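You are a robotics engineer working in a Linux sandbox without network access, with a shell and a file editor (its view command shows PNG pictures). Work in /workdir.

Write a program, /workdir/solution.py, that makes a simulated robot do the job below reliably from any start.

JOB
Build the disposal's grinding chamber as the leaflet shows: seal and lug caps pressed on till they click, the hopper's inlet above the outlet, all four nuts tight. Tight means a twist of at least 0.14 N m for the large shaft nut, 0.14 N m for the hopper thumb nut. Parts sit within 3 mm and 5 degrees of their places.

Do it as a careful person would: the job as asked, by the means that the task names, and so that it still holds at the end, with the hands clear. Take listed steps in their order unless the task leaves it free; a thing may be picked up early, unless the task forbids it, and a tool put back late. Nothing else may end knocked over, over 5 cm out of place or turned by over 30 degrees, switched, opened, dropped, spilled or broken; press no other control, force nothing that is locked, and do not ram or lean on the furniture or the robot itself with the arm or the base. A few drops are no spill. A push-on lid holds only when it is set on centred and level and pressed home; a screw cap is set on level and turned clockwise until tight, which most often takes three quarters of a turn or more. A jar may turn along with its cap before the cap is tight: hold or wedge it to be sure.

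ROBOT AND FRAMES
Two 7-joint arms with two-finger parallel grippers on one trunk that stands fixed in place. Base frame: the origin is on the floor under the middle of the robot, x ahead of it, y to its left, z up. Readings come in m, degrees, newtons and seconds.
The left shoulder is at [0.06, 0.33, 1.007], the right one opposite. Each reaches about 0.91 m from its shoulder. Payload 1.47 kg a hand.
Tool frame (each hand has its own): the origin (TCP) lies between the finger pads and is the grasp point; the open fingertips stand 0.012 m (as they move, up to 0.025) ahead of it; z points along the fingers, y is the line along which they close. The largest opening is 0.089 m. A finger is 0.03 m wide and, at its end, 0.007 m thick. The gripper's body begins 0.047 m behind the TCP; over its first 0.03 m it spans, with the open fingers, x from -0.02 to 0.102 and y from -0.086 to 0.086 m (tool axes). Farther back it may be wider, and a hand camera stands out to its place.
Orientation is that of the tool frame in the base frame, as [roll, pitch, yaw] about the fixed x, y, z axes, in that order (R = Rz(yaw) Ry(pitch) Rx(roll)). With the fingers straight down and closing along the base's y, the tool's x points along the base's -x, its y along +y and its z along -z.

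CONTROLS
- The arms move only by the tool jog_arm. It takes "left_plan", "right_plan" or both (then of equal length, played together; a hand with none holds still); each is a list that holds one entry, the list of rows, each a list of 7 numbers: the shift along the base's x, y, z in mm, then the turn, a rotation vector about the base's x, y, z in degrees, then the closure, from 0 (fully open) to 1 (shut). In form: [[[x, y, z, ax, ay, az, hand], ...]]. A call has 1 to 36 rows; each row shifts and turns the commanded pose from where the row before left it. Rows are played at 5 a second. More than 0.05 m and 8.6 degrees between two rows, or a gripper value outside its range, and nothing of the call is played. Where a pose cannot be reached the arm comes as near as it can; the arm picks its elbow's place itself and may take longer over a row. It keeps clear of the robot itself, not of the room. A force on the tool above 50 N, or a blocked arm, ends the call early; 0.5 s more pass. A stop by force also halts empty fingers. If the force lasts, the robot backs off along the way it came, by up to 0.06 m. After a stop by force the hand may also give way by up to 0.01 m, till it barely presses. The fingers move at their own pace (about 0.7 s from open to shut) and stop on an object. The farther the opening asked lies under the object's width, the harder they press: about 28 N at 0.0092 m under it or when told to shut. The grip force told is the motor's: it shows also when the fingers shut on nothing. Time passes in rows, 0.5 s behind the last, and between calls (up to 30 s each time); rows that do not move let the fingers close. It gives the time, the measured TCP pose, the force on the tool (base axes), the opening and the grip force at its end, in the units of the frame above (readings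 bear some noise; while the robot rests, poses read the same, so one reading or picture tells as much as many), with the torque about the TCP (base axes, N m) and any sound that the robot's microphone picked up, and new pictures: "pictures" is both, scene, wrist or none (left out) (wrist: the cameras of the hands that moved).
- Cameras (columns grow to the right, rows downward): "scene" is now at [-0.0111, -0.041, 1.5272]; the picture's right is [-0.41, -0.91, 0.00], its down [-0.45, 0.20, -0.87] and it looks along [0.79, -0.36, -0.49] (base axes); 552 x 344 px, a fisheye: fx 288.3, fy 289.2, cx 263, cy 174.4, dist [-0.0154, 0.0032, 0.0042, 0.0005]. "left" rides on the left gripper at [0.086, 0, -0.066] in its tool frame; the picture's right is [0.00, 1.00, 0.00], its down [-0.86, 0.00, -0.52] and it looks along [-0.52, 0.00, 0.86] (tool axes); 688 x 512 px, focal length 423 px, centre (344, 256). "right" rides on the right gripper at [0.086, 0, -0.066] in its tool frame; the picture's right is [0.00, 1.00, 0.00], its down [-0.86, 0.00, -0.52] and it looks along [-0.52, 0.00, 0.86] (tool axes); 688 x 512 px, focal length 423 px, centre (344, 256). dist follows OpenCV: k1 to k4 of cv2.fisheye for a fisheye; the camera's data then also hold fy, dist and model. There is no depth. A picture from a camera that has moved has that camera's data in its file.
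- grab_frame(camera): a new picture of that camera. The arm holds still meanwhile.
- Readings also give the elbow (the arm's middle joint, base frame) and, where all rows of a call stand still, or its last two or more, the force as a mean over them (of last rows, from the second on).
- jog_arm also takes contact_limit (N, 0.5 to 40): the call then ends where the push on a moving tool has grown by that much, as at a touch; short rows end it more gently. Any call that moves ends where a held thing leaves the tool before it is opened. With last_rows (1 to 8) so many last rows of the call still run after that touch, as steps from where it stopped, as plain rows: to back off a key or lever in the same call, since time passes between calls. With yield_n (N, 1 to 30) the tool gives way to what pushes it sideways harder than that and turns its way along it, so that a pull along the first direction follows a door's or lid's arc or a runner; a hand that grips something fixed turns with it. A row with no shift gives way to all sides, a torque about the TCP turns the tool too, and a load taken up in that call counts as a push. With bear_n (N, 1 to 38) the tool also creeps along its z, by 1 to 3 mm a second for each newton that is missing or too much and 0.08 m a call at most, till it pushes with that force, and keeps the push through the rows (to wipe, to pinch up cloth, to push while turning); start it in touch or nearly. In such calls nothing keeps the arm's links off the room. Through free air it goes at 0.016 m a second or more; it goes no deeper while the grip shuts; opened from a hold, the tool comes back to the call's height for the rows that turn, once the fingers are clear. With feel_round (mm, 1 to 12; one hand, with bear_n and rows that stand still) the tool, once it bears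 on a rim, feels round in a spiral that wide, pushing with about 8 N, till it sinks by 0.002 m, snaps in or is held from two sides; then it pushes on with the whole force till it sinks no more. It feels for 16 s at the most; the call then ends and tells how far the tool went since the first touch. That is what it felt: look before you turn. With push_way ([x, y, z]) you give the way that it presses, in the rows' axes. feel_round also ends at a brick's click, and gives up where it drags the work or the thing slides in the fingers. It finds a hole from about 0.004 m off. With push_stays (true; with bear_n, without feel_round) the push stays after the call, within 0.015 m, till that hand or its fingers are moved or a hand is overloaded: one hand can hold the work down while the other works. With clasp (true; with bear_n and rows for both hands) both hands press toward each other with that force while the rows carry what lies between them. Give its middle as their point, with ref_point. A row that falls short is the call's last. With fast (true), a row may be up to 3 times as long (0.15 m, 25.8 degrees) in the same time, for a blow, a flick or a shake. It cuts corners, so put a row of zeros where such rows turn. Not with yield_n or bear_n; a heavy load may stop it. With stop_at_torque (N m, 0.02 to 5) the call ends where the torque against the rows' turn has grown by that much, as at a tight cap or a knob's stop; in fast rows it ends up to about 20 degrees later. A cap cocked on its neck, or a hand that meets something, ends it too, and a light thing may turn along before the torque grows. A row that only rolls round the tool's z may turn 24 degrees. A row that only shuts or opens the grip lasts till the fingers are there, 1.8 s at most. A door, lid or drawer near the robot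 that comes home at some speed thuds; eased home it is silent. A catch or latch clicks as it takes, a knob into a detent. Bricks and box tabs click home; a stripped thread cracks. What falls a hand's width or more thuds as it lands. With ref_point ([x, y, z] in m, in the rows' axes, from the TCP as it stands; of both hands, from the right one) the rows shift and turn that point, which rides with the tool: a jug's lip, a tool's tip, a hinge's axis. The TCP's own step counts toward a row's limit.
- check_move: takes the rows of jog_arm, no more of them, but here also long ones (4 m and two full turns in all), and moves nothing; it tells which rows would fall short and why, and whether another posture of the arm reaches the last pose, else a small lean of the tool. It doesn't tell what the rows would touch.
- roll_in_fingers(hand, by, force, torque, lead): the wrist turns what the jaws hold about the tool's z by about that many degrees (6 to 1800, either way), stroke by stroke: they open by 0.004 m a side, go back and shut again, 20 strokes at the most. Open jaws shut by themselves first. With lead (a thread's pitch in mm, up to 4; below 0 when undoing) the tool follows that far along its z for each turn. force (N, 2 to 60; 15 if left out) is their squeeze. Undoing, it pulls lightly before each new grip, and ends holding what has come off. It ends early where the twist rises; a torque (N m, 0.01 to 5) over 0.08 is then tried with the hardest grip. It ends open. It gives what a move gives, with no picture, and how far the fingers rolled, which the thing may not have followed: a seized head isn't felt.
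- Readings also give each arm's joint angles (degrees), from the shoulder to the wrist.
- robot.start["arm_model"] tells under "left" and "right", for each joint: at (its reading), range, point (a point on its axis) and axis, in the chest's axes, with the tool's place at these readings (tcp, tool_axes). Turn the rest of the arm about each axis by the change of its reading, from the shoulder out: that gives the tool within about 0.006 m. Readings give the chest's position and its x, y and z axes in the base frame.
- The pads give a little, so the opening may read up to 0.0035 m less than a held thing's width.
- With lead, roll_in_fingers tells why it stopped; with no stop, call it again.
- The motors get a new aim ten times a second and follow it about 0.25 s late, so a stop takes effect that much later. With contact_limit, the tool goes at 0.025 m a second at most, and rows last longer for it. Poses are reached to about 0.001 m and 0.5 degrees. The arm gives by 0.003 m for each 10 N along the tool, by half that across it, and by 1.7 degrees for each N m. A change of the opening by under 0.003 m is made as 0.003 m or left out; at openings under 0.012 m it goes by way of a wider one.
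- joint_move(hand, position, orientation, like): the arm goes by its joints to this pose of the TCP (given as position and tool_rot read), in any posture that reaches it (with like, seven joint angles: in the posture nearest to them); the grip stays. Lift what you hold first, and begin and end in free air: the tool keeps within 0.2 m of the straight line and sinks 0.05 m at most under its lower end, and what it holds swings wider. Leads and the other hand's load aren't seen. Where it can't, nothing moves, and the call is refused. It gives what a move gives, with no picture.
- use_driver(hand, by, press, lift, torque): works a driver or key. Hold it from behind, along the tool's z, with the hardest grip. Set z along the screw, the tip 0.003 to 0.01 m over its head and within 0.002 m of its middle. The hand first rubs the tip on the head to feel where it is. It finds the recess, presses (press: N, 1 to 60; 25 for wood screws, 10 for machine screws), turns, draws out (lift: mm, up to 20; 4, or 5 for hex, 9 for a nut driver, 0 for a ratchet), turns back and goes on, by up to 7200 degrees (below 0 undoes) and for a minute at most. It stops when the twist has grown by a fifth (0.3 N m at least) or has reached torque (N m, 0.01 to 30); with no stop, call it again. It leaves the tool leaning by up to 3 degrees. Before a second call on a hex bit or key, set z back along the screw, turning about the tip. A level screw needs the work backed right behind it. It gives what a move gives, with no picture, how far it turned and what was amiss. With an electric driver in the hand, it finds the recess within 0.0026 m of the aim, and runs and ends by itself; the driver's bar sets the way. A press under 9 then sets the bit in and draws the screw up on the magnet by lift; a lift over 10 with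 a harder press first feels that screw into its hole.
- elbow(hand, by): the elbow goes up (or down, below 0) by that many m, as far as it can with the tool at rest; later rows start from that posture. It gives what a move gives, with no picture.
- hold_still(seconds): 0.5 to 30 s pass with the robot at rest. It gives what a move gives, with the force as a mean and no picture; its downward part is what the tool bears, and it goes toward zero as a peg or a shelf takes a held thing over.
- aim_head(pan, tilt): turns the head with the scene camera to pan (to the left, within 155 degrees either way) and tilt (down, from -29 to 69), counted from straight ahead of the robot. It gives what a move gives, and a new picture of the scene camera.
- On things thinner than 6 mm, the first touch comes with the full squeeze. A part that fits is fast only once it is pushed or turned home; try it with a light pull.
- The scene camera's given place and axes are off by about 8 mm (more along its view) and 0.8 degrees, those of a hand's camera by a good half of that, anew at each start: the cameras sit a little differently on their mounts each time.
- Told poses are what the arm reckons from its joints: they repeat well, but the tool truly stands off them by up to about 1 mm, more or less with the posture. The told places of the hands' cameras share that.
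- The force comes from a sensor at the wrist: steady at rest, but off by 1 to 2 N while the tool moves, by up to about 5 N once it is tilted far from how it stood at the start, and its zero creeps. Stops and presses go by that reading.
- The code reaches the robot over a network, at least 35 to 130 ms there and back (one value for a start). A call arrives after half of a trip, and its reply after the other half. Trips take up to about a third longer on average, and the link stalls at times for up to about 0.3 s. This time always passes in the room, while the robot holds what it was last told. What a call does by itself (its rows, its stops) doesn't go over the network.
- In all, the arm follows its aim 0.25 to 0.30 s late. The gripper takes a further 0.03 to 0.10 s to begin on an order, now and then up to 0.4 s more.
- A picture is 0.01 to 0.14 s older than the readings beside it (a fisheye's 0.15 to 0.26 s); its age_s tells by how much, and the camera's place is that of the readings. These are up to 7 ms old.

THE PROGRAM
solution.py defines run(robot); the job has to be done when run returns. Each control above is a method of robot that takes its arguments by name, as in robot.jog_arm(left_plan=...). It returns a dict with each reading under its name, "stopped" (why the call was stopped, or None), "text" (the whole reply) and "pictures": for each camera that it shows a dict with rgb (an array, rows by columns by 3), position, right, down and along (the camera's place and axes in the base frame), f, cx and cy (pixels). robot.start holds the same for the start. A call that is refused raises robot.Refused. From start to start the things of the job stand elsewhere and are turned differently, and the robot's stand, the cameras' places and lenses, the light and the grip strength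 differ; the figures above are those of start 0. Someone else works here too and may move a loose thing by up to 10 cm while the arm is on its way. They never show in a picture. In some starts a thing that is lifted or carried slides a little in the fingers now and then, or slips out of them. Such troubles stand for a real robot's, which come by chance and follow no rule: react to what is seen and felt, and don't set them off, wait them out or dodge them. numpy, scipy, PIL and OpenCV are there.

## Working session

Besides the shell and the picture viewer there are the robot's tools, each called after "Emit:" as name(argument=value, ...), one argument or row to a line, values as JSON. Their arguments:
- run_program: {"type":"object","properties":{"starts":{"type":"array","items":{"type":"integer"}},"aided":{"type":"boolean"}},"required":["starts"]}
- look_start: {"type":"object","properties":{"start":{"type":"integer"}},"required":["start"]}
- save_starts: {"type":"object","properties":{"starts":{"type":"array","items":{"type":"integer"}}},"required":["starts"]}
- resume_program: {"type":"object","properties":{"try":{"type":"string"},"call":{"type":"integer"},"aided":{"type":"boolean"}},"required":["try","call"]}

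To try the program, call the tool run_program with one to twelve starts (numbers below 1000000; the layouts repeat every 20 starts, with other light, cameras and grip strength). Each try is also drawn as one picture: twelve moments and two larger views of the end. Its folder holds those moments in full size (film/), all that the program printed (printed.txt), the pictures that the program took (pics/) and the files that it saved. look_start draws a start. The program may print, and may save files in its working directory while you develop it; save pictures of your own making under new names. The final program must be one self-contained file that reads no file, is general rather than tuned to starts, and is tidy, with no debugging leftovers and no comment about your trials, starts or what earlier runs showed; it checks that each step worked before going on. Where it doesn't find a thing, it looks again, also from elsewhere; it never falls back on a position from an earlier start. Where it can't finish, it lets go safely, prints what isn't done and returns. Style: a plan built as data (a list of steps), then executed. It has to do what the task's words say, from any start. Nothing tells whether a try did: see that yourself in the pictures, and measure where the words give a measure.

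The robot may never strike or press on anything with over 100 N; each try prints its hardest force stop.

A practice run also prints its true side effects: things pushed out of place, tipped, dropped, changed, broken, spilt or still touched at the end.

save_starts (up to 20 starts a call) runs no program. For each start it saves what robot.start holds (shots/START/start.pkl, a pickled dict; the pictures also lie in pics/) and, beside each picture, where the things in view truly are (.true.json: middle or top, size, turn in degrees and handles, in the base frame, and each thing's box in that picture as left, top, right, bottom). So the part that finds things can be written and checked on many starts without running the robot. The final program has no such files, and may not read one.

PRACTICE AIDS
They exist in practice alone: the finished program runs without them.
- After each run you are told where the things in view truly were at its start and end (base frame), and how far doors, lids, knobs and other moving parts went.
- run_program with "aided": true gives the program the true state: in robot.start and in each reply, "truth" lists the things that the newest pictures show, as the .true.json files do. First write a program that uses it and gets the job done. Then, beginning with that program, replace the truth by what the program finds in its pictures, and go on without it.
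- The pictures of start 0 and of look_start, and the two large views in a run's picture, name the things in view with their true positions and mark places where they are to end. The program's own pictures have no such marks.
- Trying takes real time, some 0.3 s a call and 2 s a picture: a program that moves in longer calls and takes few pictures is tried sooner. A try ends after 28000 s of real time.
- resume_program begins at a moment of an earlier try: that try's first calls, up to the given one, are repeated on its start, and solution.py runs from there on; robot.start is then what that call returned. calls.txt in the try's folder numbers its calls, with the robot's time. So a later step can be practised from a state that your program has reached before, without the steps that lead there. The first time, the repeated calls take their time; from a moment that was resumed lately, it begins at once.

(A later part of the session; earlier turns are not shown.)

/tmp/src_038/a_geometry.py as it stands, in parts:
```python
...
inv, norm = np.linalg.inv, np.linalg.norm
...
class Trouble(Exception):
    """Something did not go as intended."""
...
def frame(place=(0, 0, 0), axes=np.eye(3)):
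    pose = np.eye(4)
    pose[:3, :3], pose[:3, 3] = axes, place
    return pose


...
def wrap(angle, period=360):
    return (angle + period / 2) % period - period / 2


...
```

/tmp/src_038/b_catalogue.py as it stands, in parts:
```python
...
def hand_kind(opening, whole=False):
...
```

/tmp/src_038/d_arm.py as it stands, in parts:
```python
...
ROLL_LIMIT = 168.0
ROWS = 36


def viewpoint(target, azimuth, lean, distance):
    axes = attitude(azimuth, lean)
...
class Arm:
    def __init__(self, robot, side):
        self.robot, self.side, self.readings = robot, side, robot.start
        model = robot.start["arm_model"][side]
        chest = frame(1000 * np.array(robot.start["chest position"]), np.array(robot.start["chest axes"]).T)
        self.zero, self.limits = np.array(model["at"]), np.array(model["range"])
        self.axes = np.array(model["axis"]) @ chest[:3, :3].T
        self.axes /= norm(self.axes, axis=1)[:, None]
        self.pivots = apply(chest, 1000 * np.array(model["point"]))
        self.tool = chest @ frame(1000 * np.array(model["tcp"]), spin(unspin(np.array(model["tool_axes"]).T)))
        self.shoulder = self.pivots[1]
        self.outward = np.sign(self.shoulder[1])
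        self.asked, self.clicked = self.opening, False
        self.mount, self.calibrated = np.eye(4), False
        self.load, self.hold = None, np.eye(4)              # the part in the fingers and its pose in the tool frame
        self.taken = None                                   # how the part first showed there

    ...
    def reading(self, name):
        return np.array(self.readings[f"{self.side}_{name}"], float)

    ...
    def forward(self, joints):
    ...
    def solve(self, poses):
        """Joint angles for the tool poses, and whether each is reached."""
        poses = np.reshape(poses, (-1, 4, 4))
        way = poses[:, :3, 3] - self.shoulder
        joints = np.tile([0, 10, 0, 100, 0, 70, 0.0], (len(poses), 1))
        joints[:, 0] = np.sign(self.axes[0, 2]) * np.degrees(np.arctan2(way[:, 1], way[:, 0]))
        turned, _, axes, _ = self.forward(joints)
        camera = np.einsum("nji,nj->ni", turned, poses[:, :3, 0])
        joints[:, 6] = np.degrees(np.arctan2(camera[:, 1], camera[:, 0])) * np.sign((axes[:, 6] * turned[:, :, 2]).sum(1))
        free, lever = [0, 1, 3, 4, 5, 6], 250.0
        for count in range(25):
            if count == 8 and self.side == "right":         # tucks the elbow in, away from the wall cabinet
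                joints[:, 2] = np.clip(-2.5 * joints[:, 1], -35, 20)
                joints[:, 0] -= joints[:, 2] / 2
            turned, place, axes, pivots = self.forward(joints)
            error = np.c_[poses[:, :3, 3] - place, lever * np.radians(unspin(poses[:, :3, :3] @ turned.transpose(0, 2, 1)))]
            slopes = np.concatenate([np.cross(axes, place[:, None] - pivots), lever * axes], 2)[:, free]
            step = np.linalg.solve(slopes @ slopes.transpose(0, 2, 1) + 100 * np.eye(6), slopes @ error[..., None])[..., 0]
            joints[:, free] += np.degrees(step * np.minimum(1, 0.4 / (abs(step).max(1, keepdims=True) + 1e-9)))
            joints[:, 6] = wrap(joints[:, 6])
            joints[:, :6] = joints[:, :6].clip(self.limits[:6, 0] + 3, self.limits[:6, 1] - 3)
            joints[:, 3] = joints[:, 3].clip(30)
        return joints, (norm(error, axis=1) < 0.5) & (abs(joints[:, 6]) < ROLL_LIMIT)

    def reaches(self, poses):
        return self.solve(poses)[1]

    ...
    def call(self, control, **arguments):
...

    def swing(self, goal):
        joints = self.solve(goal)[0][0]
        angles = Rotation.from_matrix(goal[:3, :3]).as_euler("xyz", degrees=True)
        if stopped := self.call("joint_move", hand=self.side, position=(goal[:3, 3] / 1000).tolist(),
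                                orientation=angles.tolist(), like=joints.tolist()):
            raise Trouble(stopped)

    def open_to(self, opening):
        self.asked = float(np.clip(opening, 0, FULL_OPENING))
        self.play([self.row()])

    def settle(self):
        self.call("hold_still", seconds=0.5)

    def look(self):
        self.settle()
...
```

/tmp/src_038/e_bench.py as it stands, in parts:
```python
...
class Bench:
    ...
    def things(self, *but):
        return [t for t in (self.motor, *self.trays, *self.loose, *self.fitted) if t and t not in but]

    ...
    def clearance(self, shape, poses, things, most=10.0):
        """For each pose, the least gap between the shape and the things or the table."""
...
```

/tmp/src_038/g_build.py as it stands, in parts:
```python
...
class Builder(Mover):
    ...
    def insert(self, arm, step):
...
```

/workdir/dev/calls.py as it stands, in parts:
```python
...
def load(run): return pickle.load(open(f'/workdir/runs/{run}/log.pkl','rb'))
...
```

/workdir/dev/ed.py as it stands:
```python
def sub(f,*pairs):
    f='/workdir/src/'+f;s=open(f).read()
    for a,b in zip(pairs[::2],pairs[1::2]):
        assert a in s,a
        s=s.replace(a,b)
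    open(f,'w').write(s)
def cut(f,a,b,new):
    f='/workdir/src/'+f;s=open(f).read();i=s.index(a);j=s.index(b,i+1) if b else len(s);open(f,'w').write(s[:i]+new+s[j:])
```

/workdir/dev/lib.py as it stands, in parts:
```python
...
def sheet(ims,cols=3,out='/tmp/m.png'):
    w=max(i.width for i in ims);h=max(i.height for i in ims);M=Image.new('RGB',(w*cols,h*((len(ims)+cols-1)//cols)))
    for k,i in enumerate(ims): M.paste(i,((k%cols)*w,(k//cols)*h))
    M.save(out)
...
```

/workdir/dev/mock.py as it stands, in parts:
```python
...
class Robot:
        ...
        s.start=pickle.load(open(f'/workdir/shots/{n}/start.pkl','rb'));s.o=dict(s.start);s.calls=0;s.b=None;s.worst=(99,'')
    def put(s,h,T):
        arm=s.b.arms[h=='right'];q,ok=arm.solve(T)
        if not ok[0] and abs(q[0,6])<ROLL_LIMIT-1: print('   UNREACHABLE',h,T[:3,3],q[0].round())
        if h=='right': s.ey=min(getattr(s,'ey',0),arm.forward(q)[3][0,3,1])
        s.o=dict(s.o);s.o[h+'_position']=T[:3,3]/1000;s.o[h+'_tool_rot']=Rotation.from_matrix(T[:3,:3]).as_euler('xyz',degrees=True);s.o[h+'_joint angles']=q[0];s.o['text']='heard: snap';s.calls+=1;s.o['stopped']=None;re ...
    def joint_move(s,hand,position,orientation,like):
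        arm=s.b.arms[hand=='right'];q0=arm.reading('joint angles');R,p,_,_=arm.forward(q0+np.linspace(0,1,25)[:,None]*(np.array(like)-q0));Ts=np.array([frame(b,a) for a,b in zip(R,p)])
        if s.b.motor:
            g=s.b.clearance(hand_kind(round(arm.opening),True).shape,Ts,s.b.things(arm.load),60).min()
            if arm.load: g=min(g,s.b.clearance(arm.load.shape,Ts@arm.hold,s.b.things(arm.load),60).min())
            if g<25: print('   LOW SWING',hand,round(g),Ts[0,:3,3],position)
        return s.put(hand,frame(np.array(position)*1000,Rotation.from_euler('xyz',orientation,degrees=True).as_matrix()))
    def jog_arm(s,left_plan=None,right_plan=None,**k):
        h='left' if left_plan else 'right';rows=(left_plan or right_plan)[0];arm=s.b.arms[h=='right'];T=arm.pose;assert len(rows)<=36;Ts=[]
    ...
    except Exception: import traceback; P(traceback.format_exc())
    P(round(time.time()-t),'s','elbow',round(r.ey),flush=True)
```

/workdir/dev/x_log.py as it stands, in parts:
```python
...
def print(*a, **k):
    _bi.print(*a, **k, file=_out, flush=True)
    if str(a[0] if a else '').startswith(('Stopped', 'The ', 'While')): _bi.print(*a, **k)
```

Emit:
resume_program(
  try="040_start117",
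  call=729,
)

```text
start 117: the program ran to its end; ended at 1361 s after 5 calls; force stops 0; side effects: none; picture: runs/041_start117/film.png
truly, at the start (base frame, m): compact disposal motor middle [0.683, -0.035, 0.825], turned 86.0 degrees; shaft spacer middle [0.61, -0.313, 0.749], turned -88.0 degrees; flywheel middle [0.832, -0.395, 0.754], turned -88.0 degrees; swivel lug middle [0.665, -0.258, 0.748], turned -88.0 degrees; swivel lug middle [0.668, -0.314, 0.748], turned -88.0 degrees; grind ring middle [0.822, -0.273, 0.762], turned -88.0 degrees; body gasket middle [0.684, 0.271, 0.756], turned -91.0 degrees; hopper middle [0.836, 0.215, 0.796], turned -91.0 degrees; shaft seal middle [0.607, -0.257, 0.748], turned -88.0 degrees; large shaft nut middle [0.612, -0.369, 0.75], turned -88.0 degrees; lug cap middle [0.67, -0.366, 0.749], turned -88.0 degrees; lug cap middle [0.673, -0.422, 0.749], turned -88.0 degrees; hopper thumb nut middle [0.615, -0.425, 0.75], turned -88.0 degrees; hopper thumb nut middle [0.726, -0.308, 0.75], turned -88.0 degrees; hopper thumb nut middle [0.728, -0.364, 0.75], turned -88.0 degrees; hopper tray middle [0.773, 0.234, 0.746], turned -91.0 degrees
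truly, at the end (base frame, m): compact disposal motor middle [0.611, -0.081, 0.825], turned 85.0 degrees; hopper middle [0.604, -0.081, 0.922], turned 85.0 degrees; hopper thumb nut middle [0.615, -0.425, 0.75], turned -88.0 degrees; hopper thumb nut middle [0.52, -0.073, 0.88], turned 97.0 degrees; flywheel tray middle [0.729, -0.335, 0.745], turned -88.0 degrees
0.1 [  4.5  38.3 -24.6  47.   21.1  97.3  12.8] [ 0.28   -0.3351  1.2069] [ 0.6856 -0.3825  1.0781] None
0.17 [  3.   31.8 -24.4  53.7  22.7  97.4   9.5] [ 0.2561 -0.3408  1.2309] [ 0.6605 -0.3979  1.1021] None
0.22 [ -0.7  26.4 -19.1  58.9  20.9  96.7   8.2] [ 0.2341 -0.349   1.247 ] [ 0.6407 -0.4049  1.1169] None
0.26 [ -0.9  22.6 -18.7  62.9  21.5  96.6   6.1] [ 0.2179 -0.3492  1.2579] [ 0.6263 -0.4014  1.1273] None
0.3 [ -0.5  20.7 -18.2  65.3  21.6  96.7   4.6] [ 0.2099 -0.348   1.263 ] [ 0.617  -0.3938  1.1291] stopped (right hand): the arm was blocked; the commanded pose is now the measured one
```

```bash
cd /workdir/dev; cat > env.py <<'EOF'
from calls import *
import collections
class R: pass
def armof(L):
    r=R();r.start=L[0]['reply'];return Arm(r,'right')
if __name__=='__main__':
  E=collections.defaultdict(list)
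  for r in sorted(glob.glob('/workdir/runs/03[0-8]*/log.pkl')):
    run=r.split('/')[-2];lay=int(run.split('start')[1])%20
    L=[e for e in load(run) if 'reply' in e and 'right_elbow' in e['reply']]
    if 'arm_model' not in L[0]['reply']: continue
    arm=armof(L);Q=np.array([e['reply']['right_joint angles'] for e in L])
    Q=np.concatenate([a+np.linspace(0,1,12)[:,None]*(b-a) for a,b in zip(Q[2:],Q[3:]) if abs(b-a).max()>3] or [Q])
    E[lay].append(arm.forward(Q)[3])
  for lay in sorted(E):
    P=np.concatenate(E[lay]);el,wr=P[:,3],P[:,5]
    k=(el[:,2]>1285)&(el[:,0]>-20);h=wr[:,2]>1340
    print(lay,len(E[lay]),'elbow',el[k][el[k,1].argmin()].round(),'wrist hi',wr[h][wr[h,1].argmin()].round(),'wrist out',wr[wr[:,1].argmin()].round())
  for q in ([13.7,-18.6,-3.9,107.2,25.7,83.4,3.6],[-1.6,24.4,-18.3,60.4,21.8,98.1,6.8],[23.5,-59.3,20.4,143.8,10.7,100.0,103.2]):
    print(arm.forward(np.array([q]))[3][0].round().tolist())
  ims=[Image.open(f'/workdir/shots/{n}/pics/000_scene.png').resize((440,274)) for n in (17,0,9,4,2,6)];sheet(ims,3)
EOF
python3 env.py
```

```text
0 6 elbow [ 125. -340. 1297.] wrist hi [ 412. -401. 1408.] wrist out [ 508. -478. 1296.]
1 2 elbow [ -19. -360. 1292.] wrist hi [ 296. -339. 1355.] wrist out [ 430. -371. 1022.]
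2 1 elbow [  23. -338. 1302.] wrist hi [ 370. -371. 1406.] wrist out [ 496. -384. 1290.]
3 6 elbow [  50. -340. 1304.] wrist hi [ 415. -397. 1404.] wrist out [ 505. -421. 1290.]
4 2 elbow [  25. -341. 1302.] wrist hi [ 375. -377. 1369.] wrist out [ 590. -416. 1230.]
5 5 elbow [ 148. -360. 1290.] wrist hi [ 509. -499. 1352.] wrist out [ 509. -499. 1352.]
6 5 elbow [  93. -429. 1286.] wrist hi [ 340. -451. 1346.] wrist out [ 347. -727. 1154.]
7 1 elbow [ 138. -342. 1294.] wrist hi [ 415. -414. 1413.] wrist out [ 508. -470. 1293.]
8 4 elbow [  -7. -355. 1296.] wrist hi [ 300. -334. 1359.] wrist out [ 299. -388. 1014.]
9 4 elbow [  44. -342. 1304.] wrist hi [ 417. -399. 1413.] wrist out [ 556. -492. 1251.]
10 1 elbow [ 137. -339. 1295.] wrist hi [ 418. -404. 1409.] wrist out [ 484. -407. 1291.]
11 1 elbow [ 141. -340. 1293.] wrist hi [ 416. -377. 1406.] wrist out [ 485. -410. 1294.]
12 2 elbow [  79. -343. 1304.] wrist hi [ 380. -376. 1381.] wrist out [ 525. -414. 1289.]
13 1 elbow [  61. -341. 1305.] wrist hi [ 388. -380. 1391.] wrist out [ 388. -380. 1391.]
14 1 elbow [ -11. -341. 1296.] wrist hi [ 386. -377. 1382.] wrist out [ 386. -377. 1382.]
15 1 elbow [ 163. -342. 1286.] wrist hi [ 379. -370. 1375.] wrist out [ 483. -404. 1223.]
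16 1 elbow [ -18. -363. 1292.] wrist hi [ 353. -360. 1344.] wrist out [ 307. -391. 1132.]
17 6 elbow [  40. -342. 1304.] wrist hi [ 388. -381. 1392.] wrist out [ 600. -401. 1231.]
18 3 elbow [ 157. -356. 1287.] wrist hi [ 414. -404. 1406.] wrist out [ 543. -468. 1235.]
19 5 elbow [ 163. -352. 1285.] wrist hi [ 349. -359. 1345.] wrist out [ 458. -479. 1236.]
[[60.0, -330.0, 1007.0], [60.0, -330.0, 1007.0], [-31.0, -352.0, 1285.0], [18.0, -344.0, 1301.0], [354.0, -286.0, 1387.0], [354.0, -286.0, 1387.0], [434.0, -232.0, 1311.0]]
[[60.0, -330.0, 1007.0], [60.0, -330.0, 1007.0], [181.0, -333.0, 1274.0], [226.0, -351.0, 1253.0], [546.0, -442.0, 1367.0], [546.0, -442.0, 1367.0], [623.0, -438.0, 1271.0]]
[[60.0, -330.0, 1007.0], [60.0, -330.0, 1007.0], [-171.0, -430.0, 1156.0], [-155.0, -404.0, 1199.0], [106.0, -189.0, 1294.0], [106.0, -189.0, 1294.0], [166.0, -162.0, 1190.0]]
```

View /tmp/m.png

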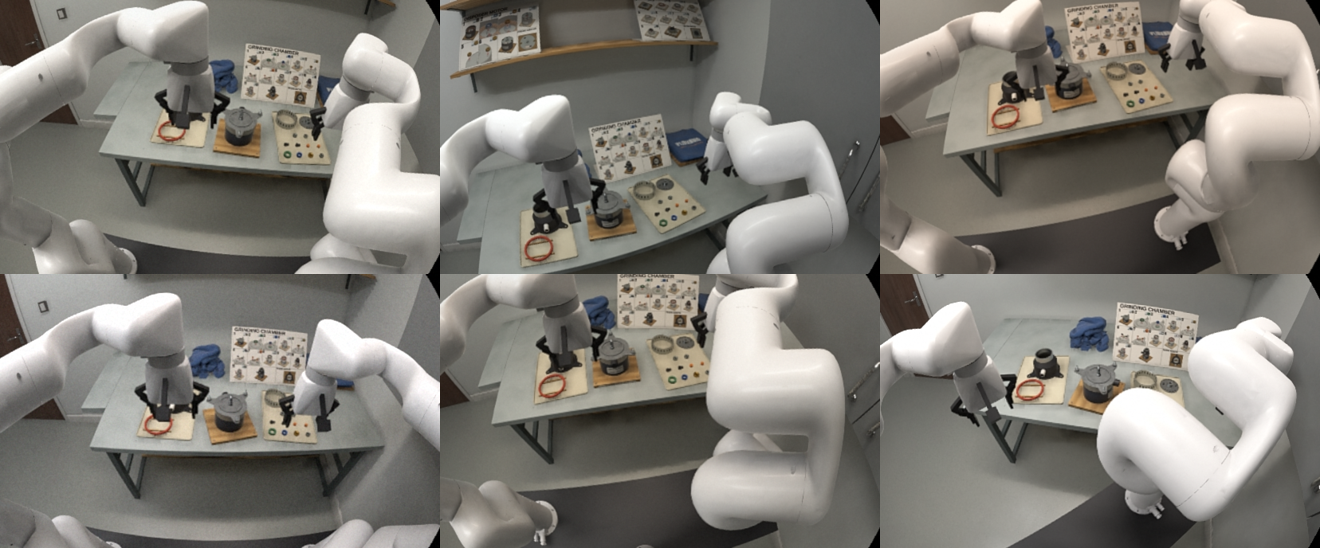

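```bash
cd /workdir/dev; python3 - <<'EOF'
from env import *
for n in range(20):
    r=R();r.start=pickle.load(open(f'/workdir/shots/{n}/start.pkl','rb'));a=Arm(r,'right');q=a.reading('joint angles');_,p,ax,pv=a.forward(q[None])
    print(n,q.round().astype(int).tolist(),pv[0,3].round().astype(int).tolist(),ax[0,3].round(2),p[0].round().astype(int).tolist())
EOF
```

```text
0 [-71, -22, 43, 117, 15, 79, 147] [70, -249, 1293] [ 0.49  0.83 -0.25] [438, -467, 1057]
1 [-56, -38, 39, 128, 23, 84, 154] [5, -188, 1263] [ 0.36  0.85 -0.39] [400, -346, 1049]
2 [-60, -48, 40, 118, 29, 101, 156] [-7, -147, 1232] [ 0.44  0.75 -0.48] [372, -276, 1117]
3 [-60, -31, 42, 115, 20, 90, 157] [32, -209, 1278] [ 0.37  0.86 -0.35] [426, -351, 1103]
4 [33, -28, -15, 126, -7, 82, -159] [-12, -393, 1289] [-0.34  0.93  0.12] [389, -250, 1069]
5 [-56, -49, 36, 122, 27, 99, 154] [-23, -153, 1232] [ 0.45  0.77 -0.44] [355, -297, 1110]
6 [-84, -37, -4, 138, -2, 78, 94] [42, -197, 1273] [1.   0.06 0.04] [66, -624, 1033]
7 [-59, -52, 37, 124, 29, 100, 152] [-18, -139, 1222] [ 0.49  0.73 -0.47] [354, -299, 1099]
8 [-58, -31, 43, 115, 21, 89, 161] [29, -211, 1278] [ 0.31  0.88 -0.35] [434, -326, 1097]
9 [-66, -20, 44, 115, 14, 79, 154] [68, -257, 1296] [ 0.38  0.89 -0.23] [460, -425, 1060]
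10 [33, -28, -15, 126, -7, 81, -159] [-8, -391, 1290] [-0.34  0.93  0.12] [393, -246, 1064]
11 [-64, -36, 50, 120, 27, 86, 158] [31, -181, 1263] [ 0.31  0.84 -0.45] [436, -309, 1059]
12 [-64, -37, 54, 124, 29, 81, 158] [33, -176, 1260] [ 0.26  0.84 -0.48] [441, -300, 1026]
13 [21, -28, 4, 116, 2, 92, -155] [-28, -360, 1290] [-0.42  0.91 -0.03] [348, -182, 1132]
14 [-75, -30, 59, 118, 26, 80, 155] [71, -199, 1274] [ 0.3   0.85 -0.43] [472, -345, 1035]
15 [-64, -36, 52, 122, 28, 83, 159] [33, -181, 1263] [ 0.27  0.84 -0.46] [441, -301, 1044]
16 [-57, -8, 40, 113, 5, 73, 161] [89, -313, 1303] [ 0.3   0.95 -0.08] [494, -446, 1031]
17 [-60, -48, 43, 117, 31, 100, 158] [-3, -146, 1232] [ 0.41  0.76 -0.51] [383, -259, 1113]
18 [-58, -33, 39, 127, 20, 80, 153] [21, -208, 1276] [ 0.37  0.86 -0.34] [414, -376, 1040]
19 [-68, -22, 42, 105, 14, 91, 152] [66, -250, 1294] [ 0.47  0.85 -0.25] [442, -431, 1130]
```

```bash
cd /workdir/dev; python3 - <<'EOF'
from ed import *
sub('d_arm.py','''            if count == 8 and self.side == "right":         # tucks the elbow in, away from the wall cabinet
                joints[:, 2] = np.clip(-2.5 * joints[:, 1], -35, 20)
                joints[:, 0] -= joints[:, 2] / 2
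''','''            if count == 10 and self.tuck:
                joints[:, :3], free = self.tucked(joints[:, :3], pivots[:, 5]), range(7)
''','turned, _, axes, _ = self.forward(joints)','turned, _, axes, pivots = self.forward(joints)',
'''    def reaches(self, poses):''','''    def tucked(self, shoulders, wrists):
        """The shoulder's angles with the elbow swung inward. Of the two sets that do so, the present one is kept if it can be."""
        lines = (wrists - self.shoulder) / norm(wrists - self.shoulder, axis=1)[:, None]
        swung = Rotation.from_rotvec(-self.tuck * lines, degrees=True) * Rotation.from_euler("ZYZ", shoulders, degrees=True)
        angles = swung.as_euler("ZYZ", degrees=True)
        sets = [angles, wrap(angles * (1, -1, 1) + (180, 0, 180))]
        present, other = sets if self.reading("joint angles")[1] > 0 else sets[::-1]
        return np.where((abs(present) < 165).all(1, keepdims=True), present, other)

    def reaches(self, poses):''',
'''        self.outward = np.sign(self.shoulder[1])
''','''        self.outward = np.sign(self.shoulder[1])
        self.tuck = TUCK * (side == "right")
''','''ROWS = 36
''','''ROWS = 36
TUCK = 25.0                                     # the right elbow leans in by this much, away from the wall cabinet
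UPRIGHT = (45, 0, 0, 98, 0, 82)                 # the joint angles in which it can stand upright and be clear of it
''')
cut('d_arm.py','    def swing(self, goal):','    def open_to','''    def swing(self, goal):
        """Goes to the pose by the joints."""
        here, there = self.reading("joint angles"), self.solve(goal)[0][0]
        stops = [(goal, there)]
        if self.tuck and here[1] * there[1] < 0:
            upright = np.array([*UPRIGHT, (here[6] + there[6]) / 2])
            axes, place, _, _ = self.forward(upright[None])
            stops.insert(0, (frame(place[0], axes[0]), upright))
        for pose, joints in stops:
            angles = Rotation.from_matrix(pose[:3, :3]).as_euler("xyz", degrees=True)
            if stopped := self.call("joint_move", hand=self.side, position=(pose[:3, 3] / 1000).tolist(),
                                    orientation=angles.tolist(), like=joints.tolist()):
                raise Trouble(stopped)

''')
s=open('mock.py').read()
s=s.replace("if h=='right': s.ey=min(getattr(s,'ey',0),arm.forward(q)[3][0,3,1])","if like is not None: q=np.array([like])\n        if h=='right': s.house(arm,q)")
s=s.replace("def put(s,h,T):","def house(s,arm,Q):\n        _,_,ax,pv=arm.forward(Q);s.ey=min(getattr(s,'ey',0),(pv[:,3]-190*ax[:,3])[:,1].min())\n    def put(s,h,T,like=None):")
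s=s.replace("        if s.b.motor:\n            g=s.b.clearance(hand_kind(round(arm.opening),True).shape,Ts,s.b.things(arm.load),60)","        if hand=='right': s.house(arm,q0+np.linspace(0,1,25)[:,None]*(np.array(like)-q0));s.ups=getattr(s,'ups',0)+(like[1]==0)\n        if s.b.motor:\n            g=s.b.clearance(hand_kind(round(arm.opening),True).shape,Ts,s.b.things(arm.load),60)")
s=s.replace("degrees=True).as_matrix()))\n    def jog_arm","degrees=True).as_matrix()),like)\n    def jog_arm").replace("round(r.ey),flush","round(r.ey),'ups',r.ups,flush")
open('mock.py','w').write(s)
EOF
export OMP_NUM_THREADS=1; python3 mock.py $(seq 0 9) > /tmp/f1.txt & python3 mock.py 10 11 12 13 14 15 17 18 19 > /tmp/f2.txt; wait;  cat /tmp/f1.txt /tmp/f2.txt | awk '/^==/{printf "\n"} {printf "%s ", $0}' | sed 's/\[[^]]*\]//g; s/seal:r0.0 spacer:r0.0//; s/lug:r0.. //g; s/cap:r0.. //g; s/  */ /g' | cut -c1-330
python3 - <<'EOF'
from env import *
r=R();r.start=pickle.load(open(f'/workdir/shots/17/start.pkl','rb'));a=Arm(r,'right')
_,p,ax,pv=a.forward(np.array([[13.7,-18.6,-3.9,107.2,25.7,83.4,3.6],[-1.6,24.4,-18.3,60.4,21.8,98.1,6.8],[*UPRIGHT,0]]));print(pv[:,3]-190*ax[:,3],p[2])
EOF
```

```text
 
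== 0 -97 Traceback (most recent call last): File "/workdir/dev/mock.py", line 90, in <module> for step in PLAN: b.cur=step;step.do(b) ~~~~~~~^^^ File "solution.py", line 1521, in draw_motor File "solution.py", line 1515, in comfortable File "solution.py", line 594, in reaches File "solution.py", line 577, in solve ValueError: op
== 10 -96 Traceback (most recent call last): File "/workdir/dev/mock.py", line 90, in <module> for step in PLAN: b.cur=step;step.do(b) ~~~~~~~^^^ File "solution.py", line 1521, in draw_motor File "solution.py", line 1515, in comfortable File "solution.py", line 594, in reaches File "solution.py", line 577, in solve ValueError: o
[[  51.35 -530.96 1297.26]
 [ 166.65 -529.89 1277.89]
 [ 231.49 -427.23 1299.99]] [ 398.33    8.4  1082.31]
```

```bash
cd /workdir/src; wc -l *.py; cat d_arm.py
```

```text
  199 a_geometry.py
  139 b_catalogue.py
  156 c_vision.py
  188 d_arm.py
  252 e_bench.py
  208 f_work.py
  479 g_build.py
 1621 total

# ---------------------------------------------------------------- an arm

FULL_OPENING = 89.0
CAMERA = np.array([86.0, 0.0, -66.0])           # in the tool frame
SIGHT = np.array([-0.43, 0.0, 0.903])           # the line of sight that passes just over the fingers
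WRIST = np.array([0.0, 0.0, -265.0])
ROLL_LIMIT = 168.0
ROWS = 36
TUCK = 25.0                                     # the right elbow leans in by this much, away from the wall cabinet
UPRIGHT = (45, 0, 0, 98, 0, 82)                 # the joint angles in which it can stand upright and be clear of it


def viewpoint(target, azimuth, lean, distance):
    axes = attitude(azimuth, lean)
    return frame(target - axes @ (CAMERA + distance * SIGHT), axes)


class Arm:
    def __init__(self, robot, side):
        self.robot, self.side, self.readings = robot, side, robot.start
        model = robot.start["arm_model"][side]
        chest = frame(1000 * np.array(robot.start["chest position"]), np.array(robot.start["chest axes"]).T)
        self.zero, self.limits = np.array(model["at"]), np.array(model["range"])
        self.axes = np.array(model["axis"]) @ chest[:3, :3].T
        self.axes /= norm(self.axes, axis=1)[:, None]
        self.pivots = apply(chest, 1000 * np.array(model["point"]))
        self.tool = chest @ frame(1000 * np.array(model["tcp"]), spin(unspin(np.array(model["tool_axes"]).T)))
        self.shoulder = self.pivots[1]
        self.outward = np.sign(self.shoulder[1])
        self.tuck = TUCK * (side == "right")
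        self.asked, self.clicked = self.opening, False
        self.mount, self.calibrated = np.eye(4), False
        self.load, self.hold = None, np.eye(4)              # the part in the fingers and its pose in the tool frame
        self.taken = None                                   # how the part first showed there

    # readings

    def reading(self, name):
        return np.array(self.readings[f"{self.side}_{name}"], float)

    @property
    def pose(self):
        return frame(1000 * self.reading("position"), Rotation.from_euler("xyz", self.reading("tool_rot"), degrees=True).as_matrix())

    @property
    def opening(self):
        return 1000 * float(self.reading("opening"))

    @property
    def grips(self):
        """Whether the fingers press on something."""
        return self.reading("finger_force") > 1.5 and self.opening > 2.5

    # kinematics

    def forward(self, joints):
        turned, moved = np.tile(np.eye(3), (len(joints), 1, 1)), np.zeros((len(joints), 3))
        axes, pivots = [], []
        for axis, pivot, angles in zip(self.axes, self.pivots, (joints - self.zero).T):
            axes.append(turned @ axis)
            pivots.append(turned @ pivot + moved)
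            turned = turned @ spin(angles[:, None] * axis)
            moved = pivots[-1] - turned @ pivot
        return turned @ self.tool[:3, :3], turned @ self.tool[:3, 3] + moved, np.stack(axes, 1), np.stack(pivots, 1)

    def solve(self, poses):
        """Joint angles for the tool poses, and whether each is reached."""
        poses = np.reshape(poses, (-1, 4, 4))
        way = poses[:, :3, 3] - self.shoulder
        joints = np.tile([0, 10, 0, 100, 0, 70, 0.0], (len(poses), 1))
        joints[:, 0] = np.sign(self.axes[0, 2]) * np.degrees(np.arctan2(way[:, 1], way[:, 0]))
        turned, _, axes, pivots = self.forward(joints)
        camera = np.einsum("nji,nj->ni", turned, poses[:, :3, 0])
        joints[:, 6] = np.degrees(np.arctan2(camera[:, 1], camera[:, 0])) * np.sign((axes[:, 6] * turned[:, :, 2]).sum(1))
        free, lever = [0, 1, 3, 4, 5, 6], 250.0
        for count in range(25):
            if count == 10 and self.tuck:
                joints[:, :3], free = self.tucked(joints[:, :3], pivots[:, 5]), range(7)
            turned, place, axes, pivots = self.forward(joints)
            error = np.c_[poses[:, :3, 3] - place, lever * np.radians(unspin(poses[:, :3, :3] @ turned.transpose(0, 2, 1)))]
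            slopes = np.concatenate([np.cross(axes, place[:, None] - pivots), lever * axes], 2)[:, free]
            step = np.linalg.solve(slopes @ slopes.transpose(0, 2, 1) + 100 * np.eye(6), slopes @ error[..., None])[..., 0]
            joints[:, free] += np.degrees(step * np.minimum(1, 0.4 / (abs(step).max(1, keepdims=True) + 1e-9)))
            joints[:, 6] = wrap(joints[:, 6])
            joints[:, :6] = joints[:, :6].clip(self.limits[:6, 0] + 3, self.limits[:6, 1] - 3)
            joints[:, 3] = joints[:, 3].clip(30)
        return joints, (norm(error, axis=1) < 0.5) & (abs(joints[:, 6]) < ROLL_LIMIT)

    def tucked(self, shoulders, wrists):
        """The shoulder's angles with the elbow swung inward. Of the two sets that do so, the present one is kept if it can be."""
        lines = (wrists - self.shoulder) / norm(wrists - self.shoulder, axis=1)[:, None]
        swung = Rotation.from_rotvec(-self.tuck * lines, degrees=True) * Rotation.from_euler("ZYZ", shoulders, degrees=True)
        angles = swung.as_euler("ZYZ", degrees=True)
        sets = [angles, wrap(angles * (1, -1, 1) + (180, 0, 180))]
        present, other = sets if self.reading("joint angles")[1] > 0 else sets[::-1]
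        return np.where((abs(present) < 165).all(1, keepdims=True), present, other)

    def reaches(self, poses):
        return self.solve(poses)[1]

    def radial(self, point):
        return bearing(point - self.shoulder)

    def easiest(self, poses):
        """The first of the poses that can be reached without folding the arm up, if there is one."""
        joints, reached = self.solve(poses)
        return next((pose for pose, fine in zip(poses, reached & (joints[:, 3] < 168)) if fine), None)

    def drawn_in(self, pose):
        """The pose, or the nearest one toward or away from the shoulder that can be reached."""
        outward = heading(self.radial(pose[:3, 3]))
        if (found := self.easiest([shifted(pose, by * outward) for by in sorted(range(-300, 200, 10), key=abs)])) is None:
            raise Trouble(f"the {self.side} arm can't get there")
        return found

    def vantage(self, point, turn, lean, distance):
        """A pose from which the camera sees the point, turned so far from the arm's line and leaning about that much."""
        azimuth = self.radial(point) + turn
        pose = self.easiest([viewpoint(point, azimuth, a, distance) for a in sorted(range(0, 56, 5), key=lambda a: abs(a - lean))])
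        return self.drawn_in(viewpoint(point, azimuth, 55 if abs(turn) < 55 else lean, distance)) if pose is None else pose

    # motion

    def call(self, control, **arguments):
        try:
            self.readings = getattr(self.robot, control)(**arguments)
        except self.robot.Refused as refusal:
            raise Trouble(f"{control} was refused: {refusal}") from None
        self.clicked |= bool(re.search(r"heard.*(snap|click)", self.readings["text"]))
        if self.load:
            self.load.pose = self.pose @ self.hold
        return self.readings["stopped"]

    def row(self, shift=(0, 0, 0), turn=(0, 0, 0), opening=None):
        opening = self.asked if opening is None else opening
        return [float(value) for value in (*shift, *turn, np.clip(1 - opening / FULL_OPENING, 0, 1))]

    def play(self, rows, **options):
        """Plays the rows, and tells why they were stopped, if they were."""
        for first in range(0, len(rows), ROWS):
            if stopped := self.call("jog_arm", **{f"{self.side}_plan": [rows[first:first + ROWS]]}, **options):
                return stopped
        return None

    def rows_to(self, goal, step):
        shift, turn = goal[:3, 3] - self.pose[:3, 3], unspin(goal[:3, :3] @ self.pose[:3, :3].T)
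        count = int(max(norm(shift) / step, norm(turn) / 8)) + 1
        return [self.row(shift / count, turn / count)] * count

    def glide(self, goal, step=22.0):
        """Goes straight to the pose through free air."""
        if stopped := self.play(self.rows_to(goal, step)):
            raise Trouble(stopped)

    def rise(self, height, step=12.0):
        self.glide(shifted(self.pose, height * UP), step)

    def feel(self, goal, step=2.0, limit=4.0):
        """Goes straight toward the pose, and tells whether it touched something."""
        return bool(self.play(self.rows_to(goal, step), contact_limit=limit))

    def swing(self, goal):
        """Goes to the pose by the joints."""
        here, there = self.reading("joint angles"), self.solve(goal)[0][0]
        stops = [(goal, there)]
        if self.tuck and here[1] * there[1] < 0:
            upright = np.array([*UPRIGHT, (here[6] + there[6]) / 2])
            axes, place, _, _ = self.forward(upright[None])
            stops.insert(0, (frame(place[0], axes[0]), upright))
        for pose, joints in stops:
            angles = Rotation.from_matrix(pose[:3, :3]).as_euler("xyz", degrees=True)
            if stopped := self.call("joint_move", hand=self.side, position=(pose[:3, 3] / 1000).tolist(),
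                                    orientation=angles.tolist(), like=joints.tolist()):
                raise Trouble(stopped)

    def open_to(self, opening):
        self.asked = float(np.clip(opening, 0, FULL_OPENING))
        self.play([self.row()])

    def settle(self):
        self.call("hold_still", seconds=0.5)

    def look(self):
        self.settle()
        picture = self.robot.grab_frame(camera=self.side)["pictures"][self.side]
        return View(picture, self.mount, Thing(hand_kind(round(self.opening)), self.pose))
```

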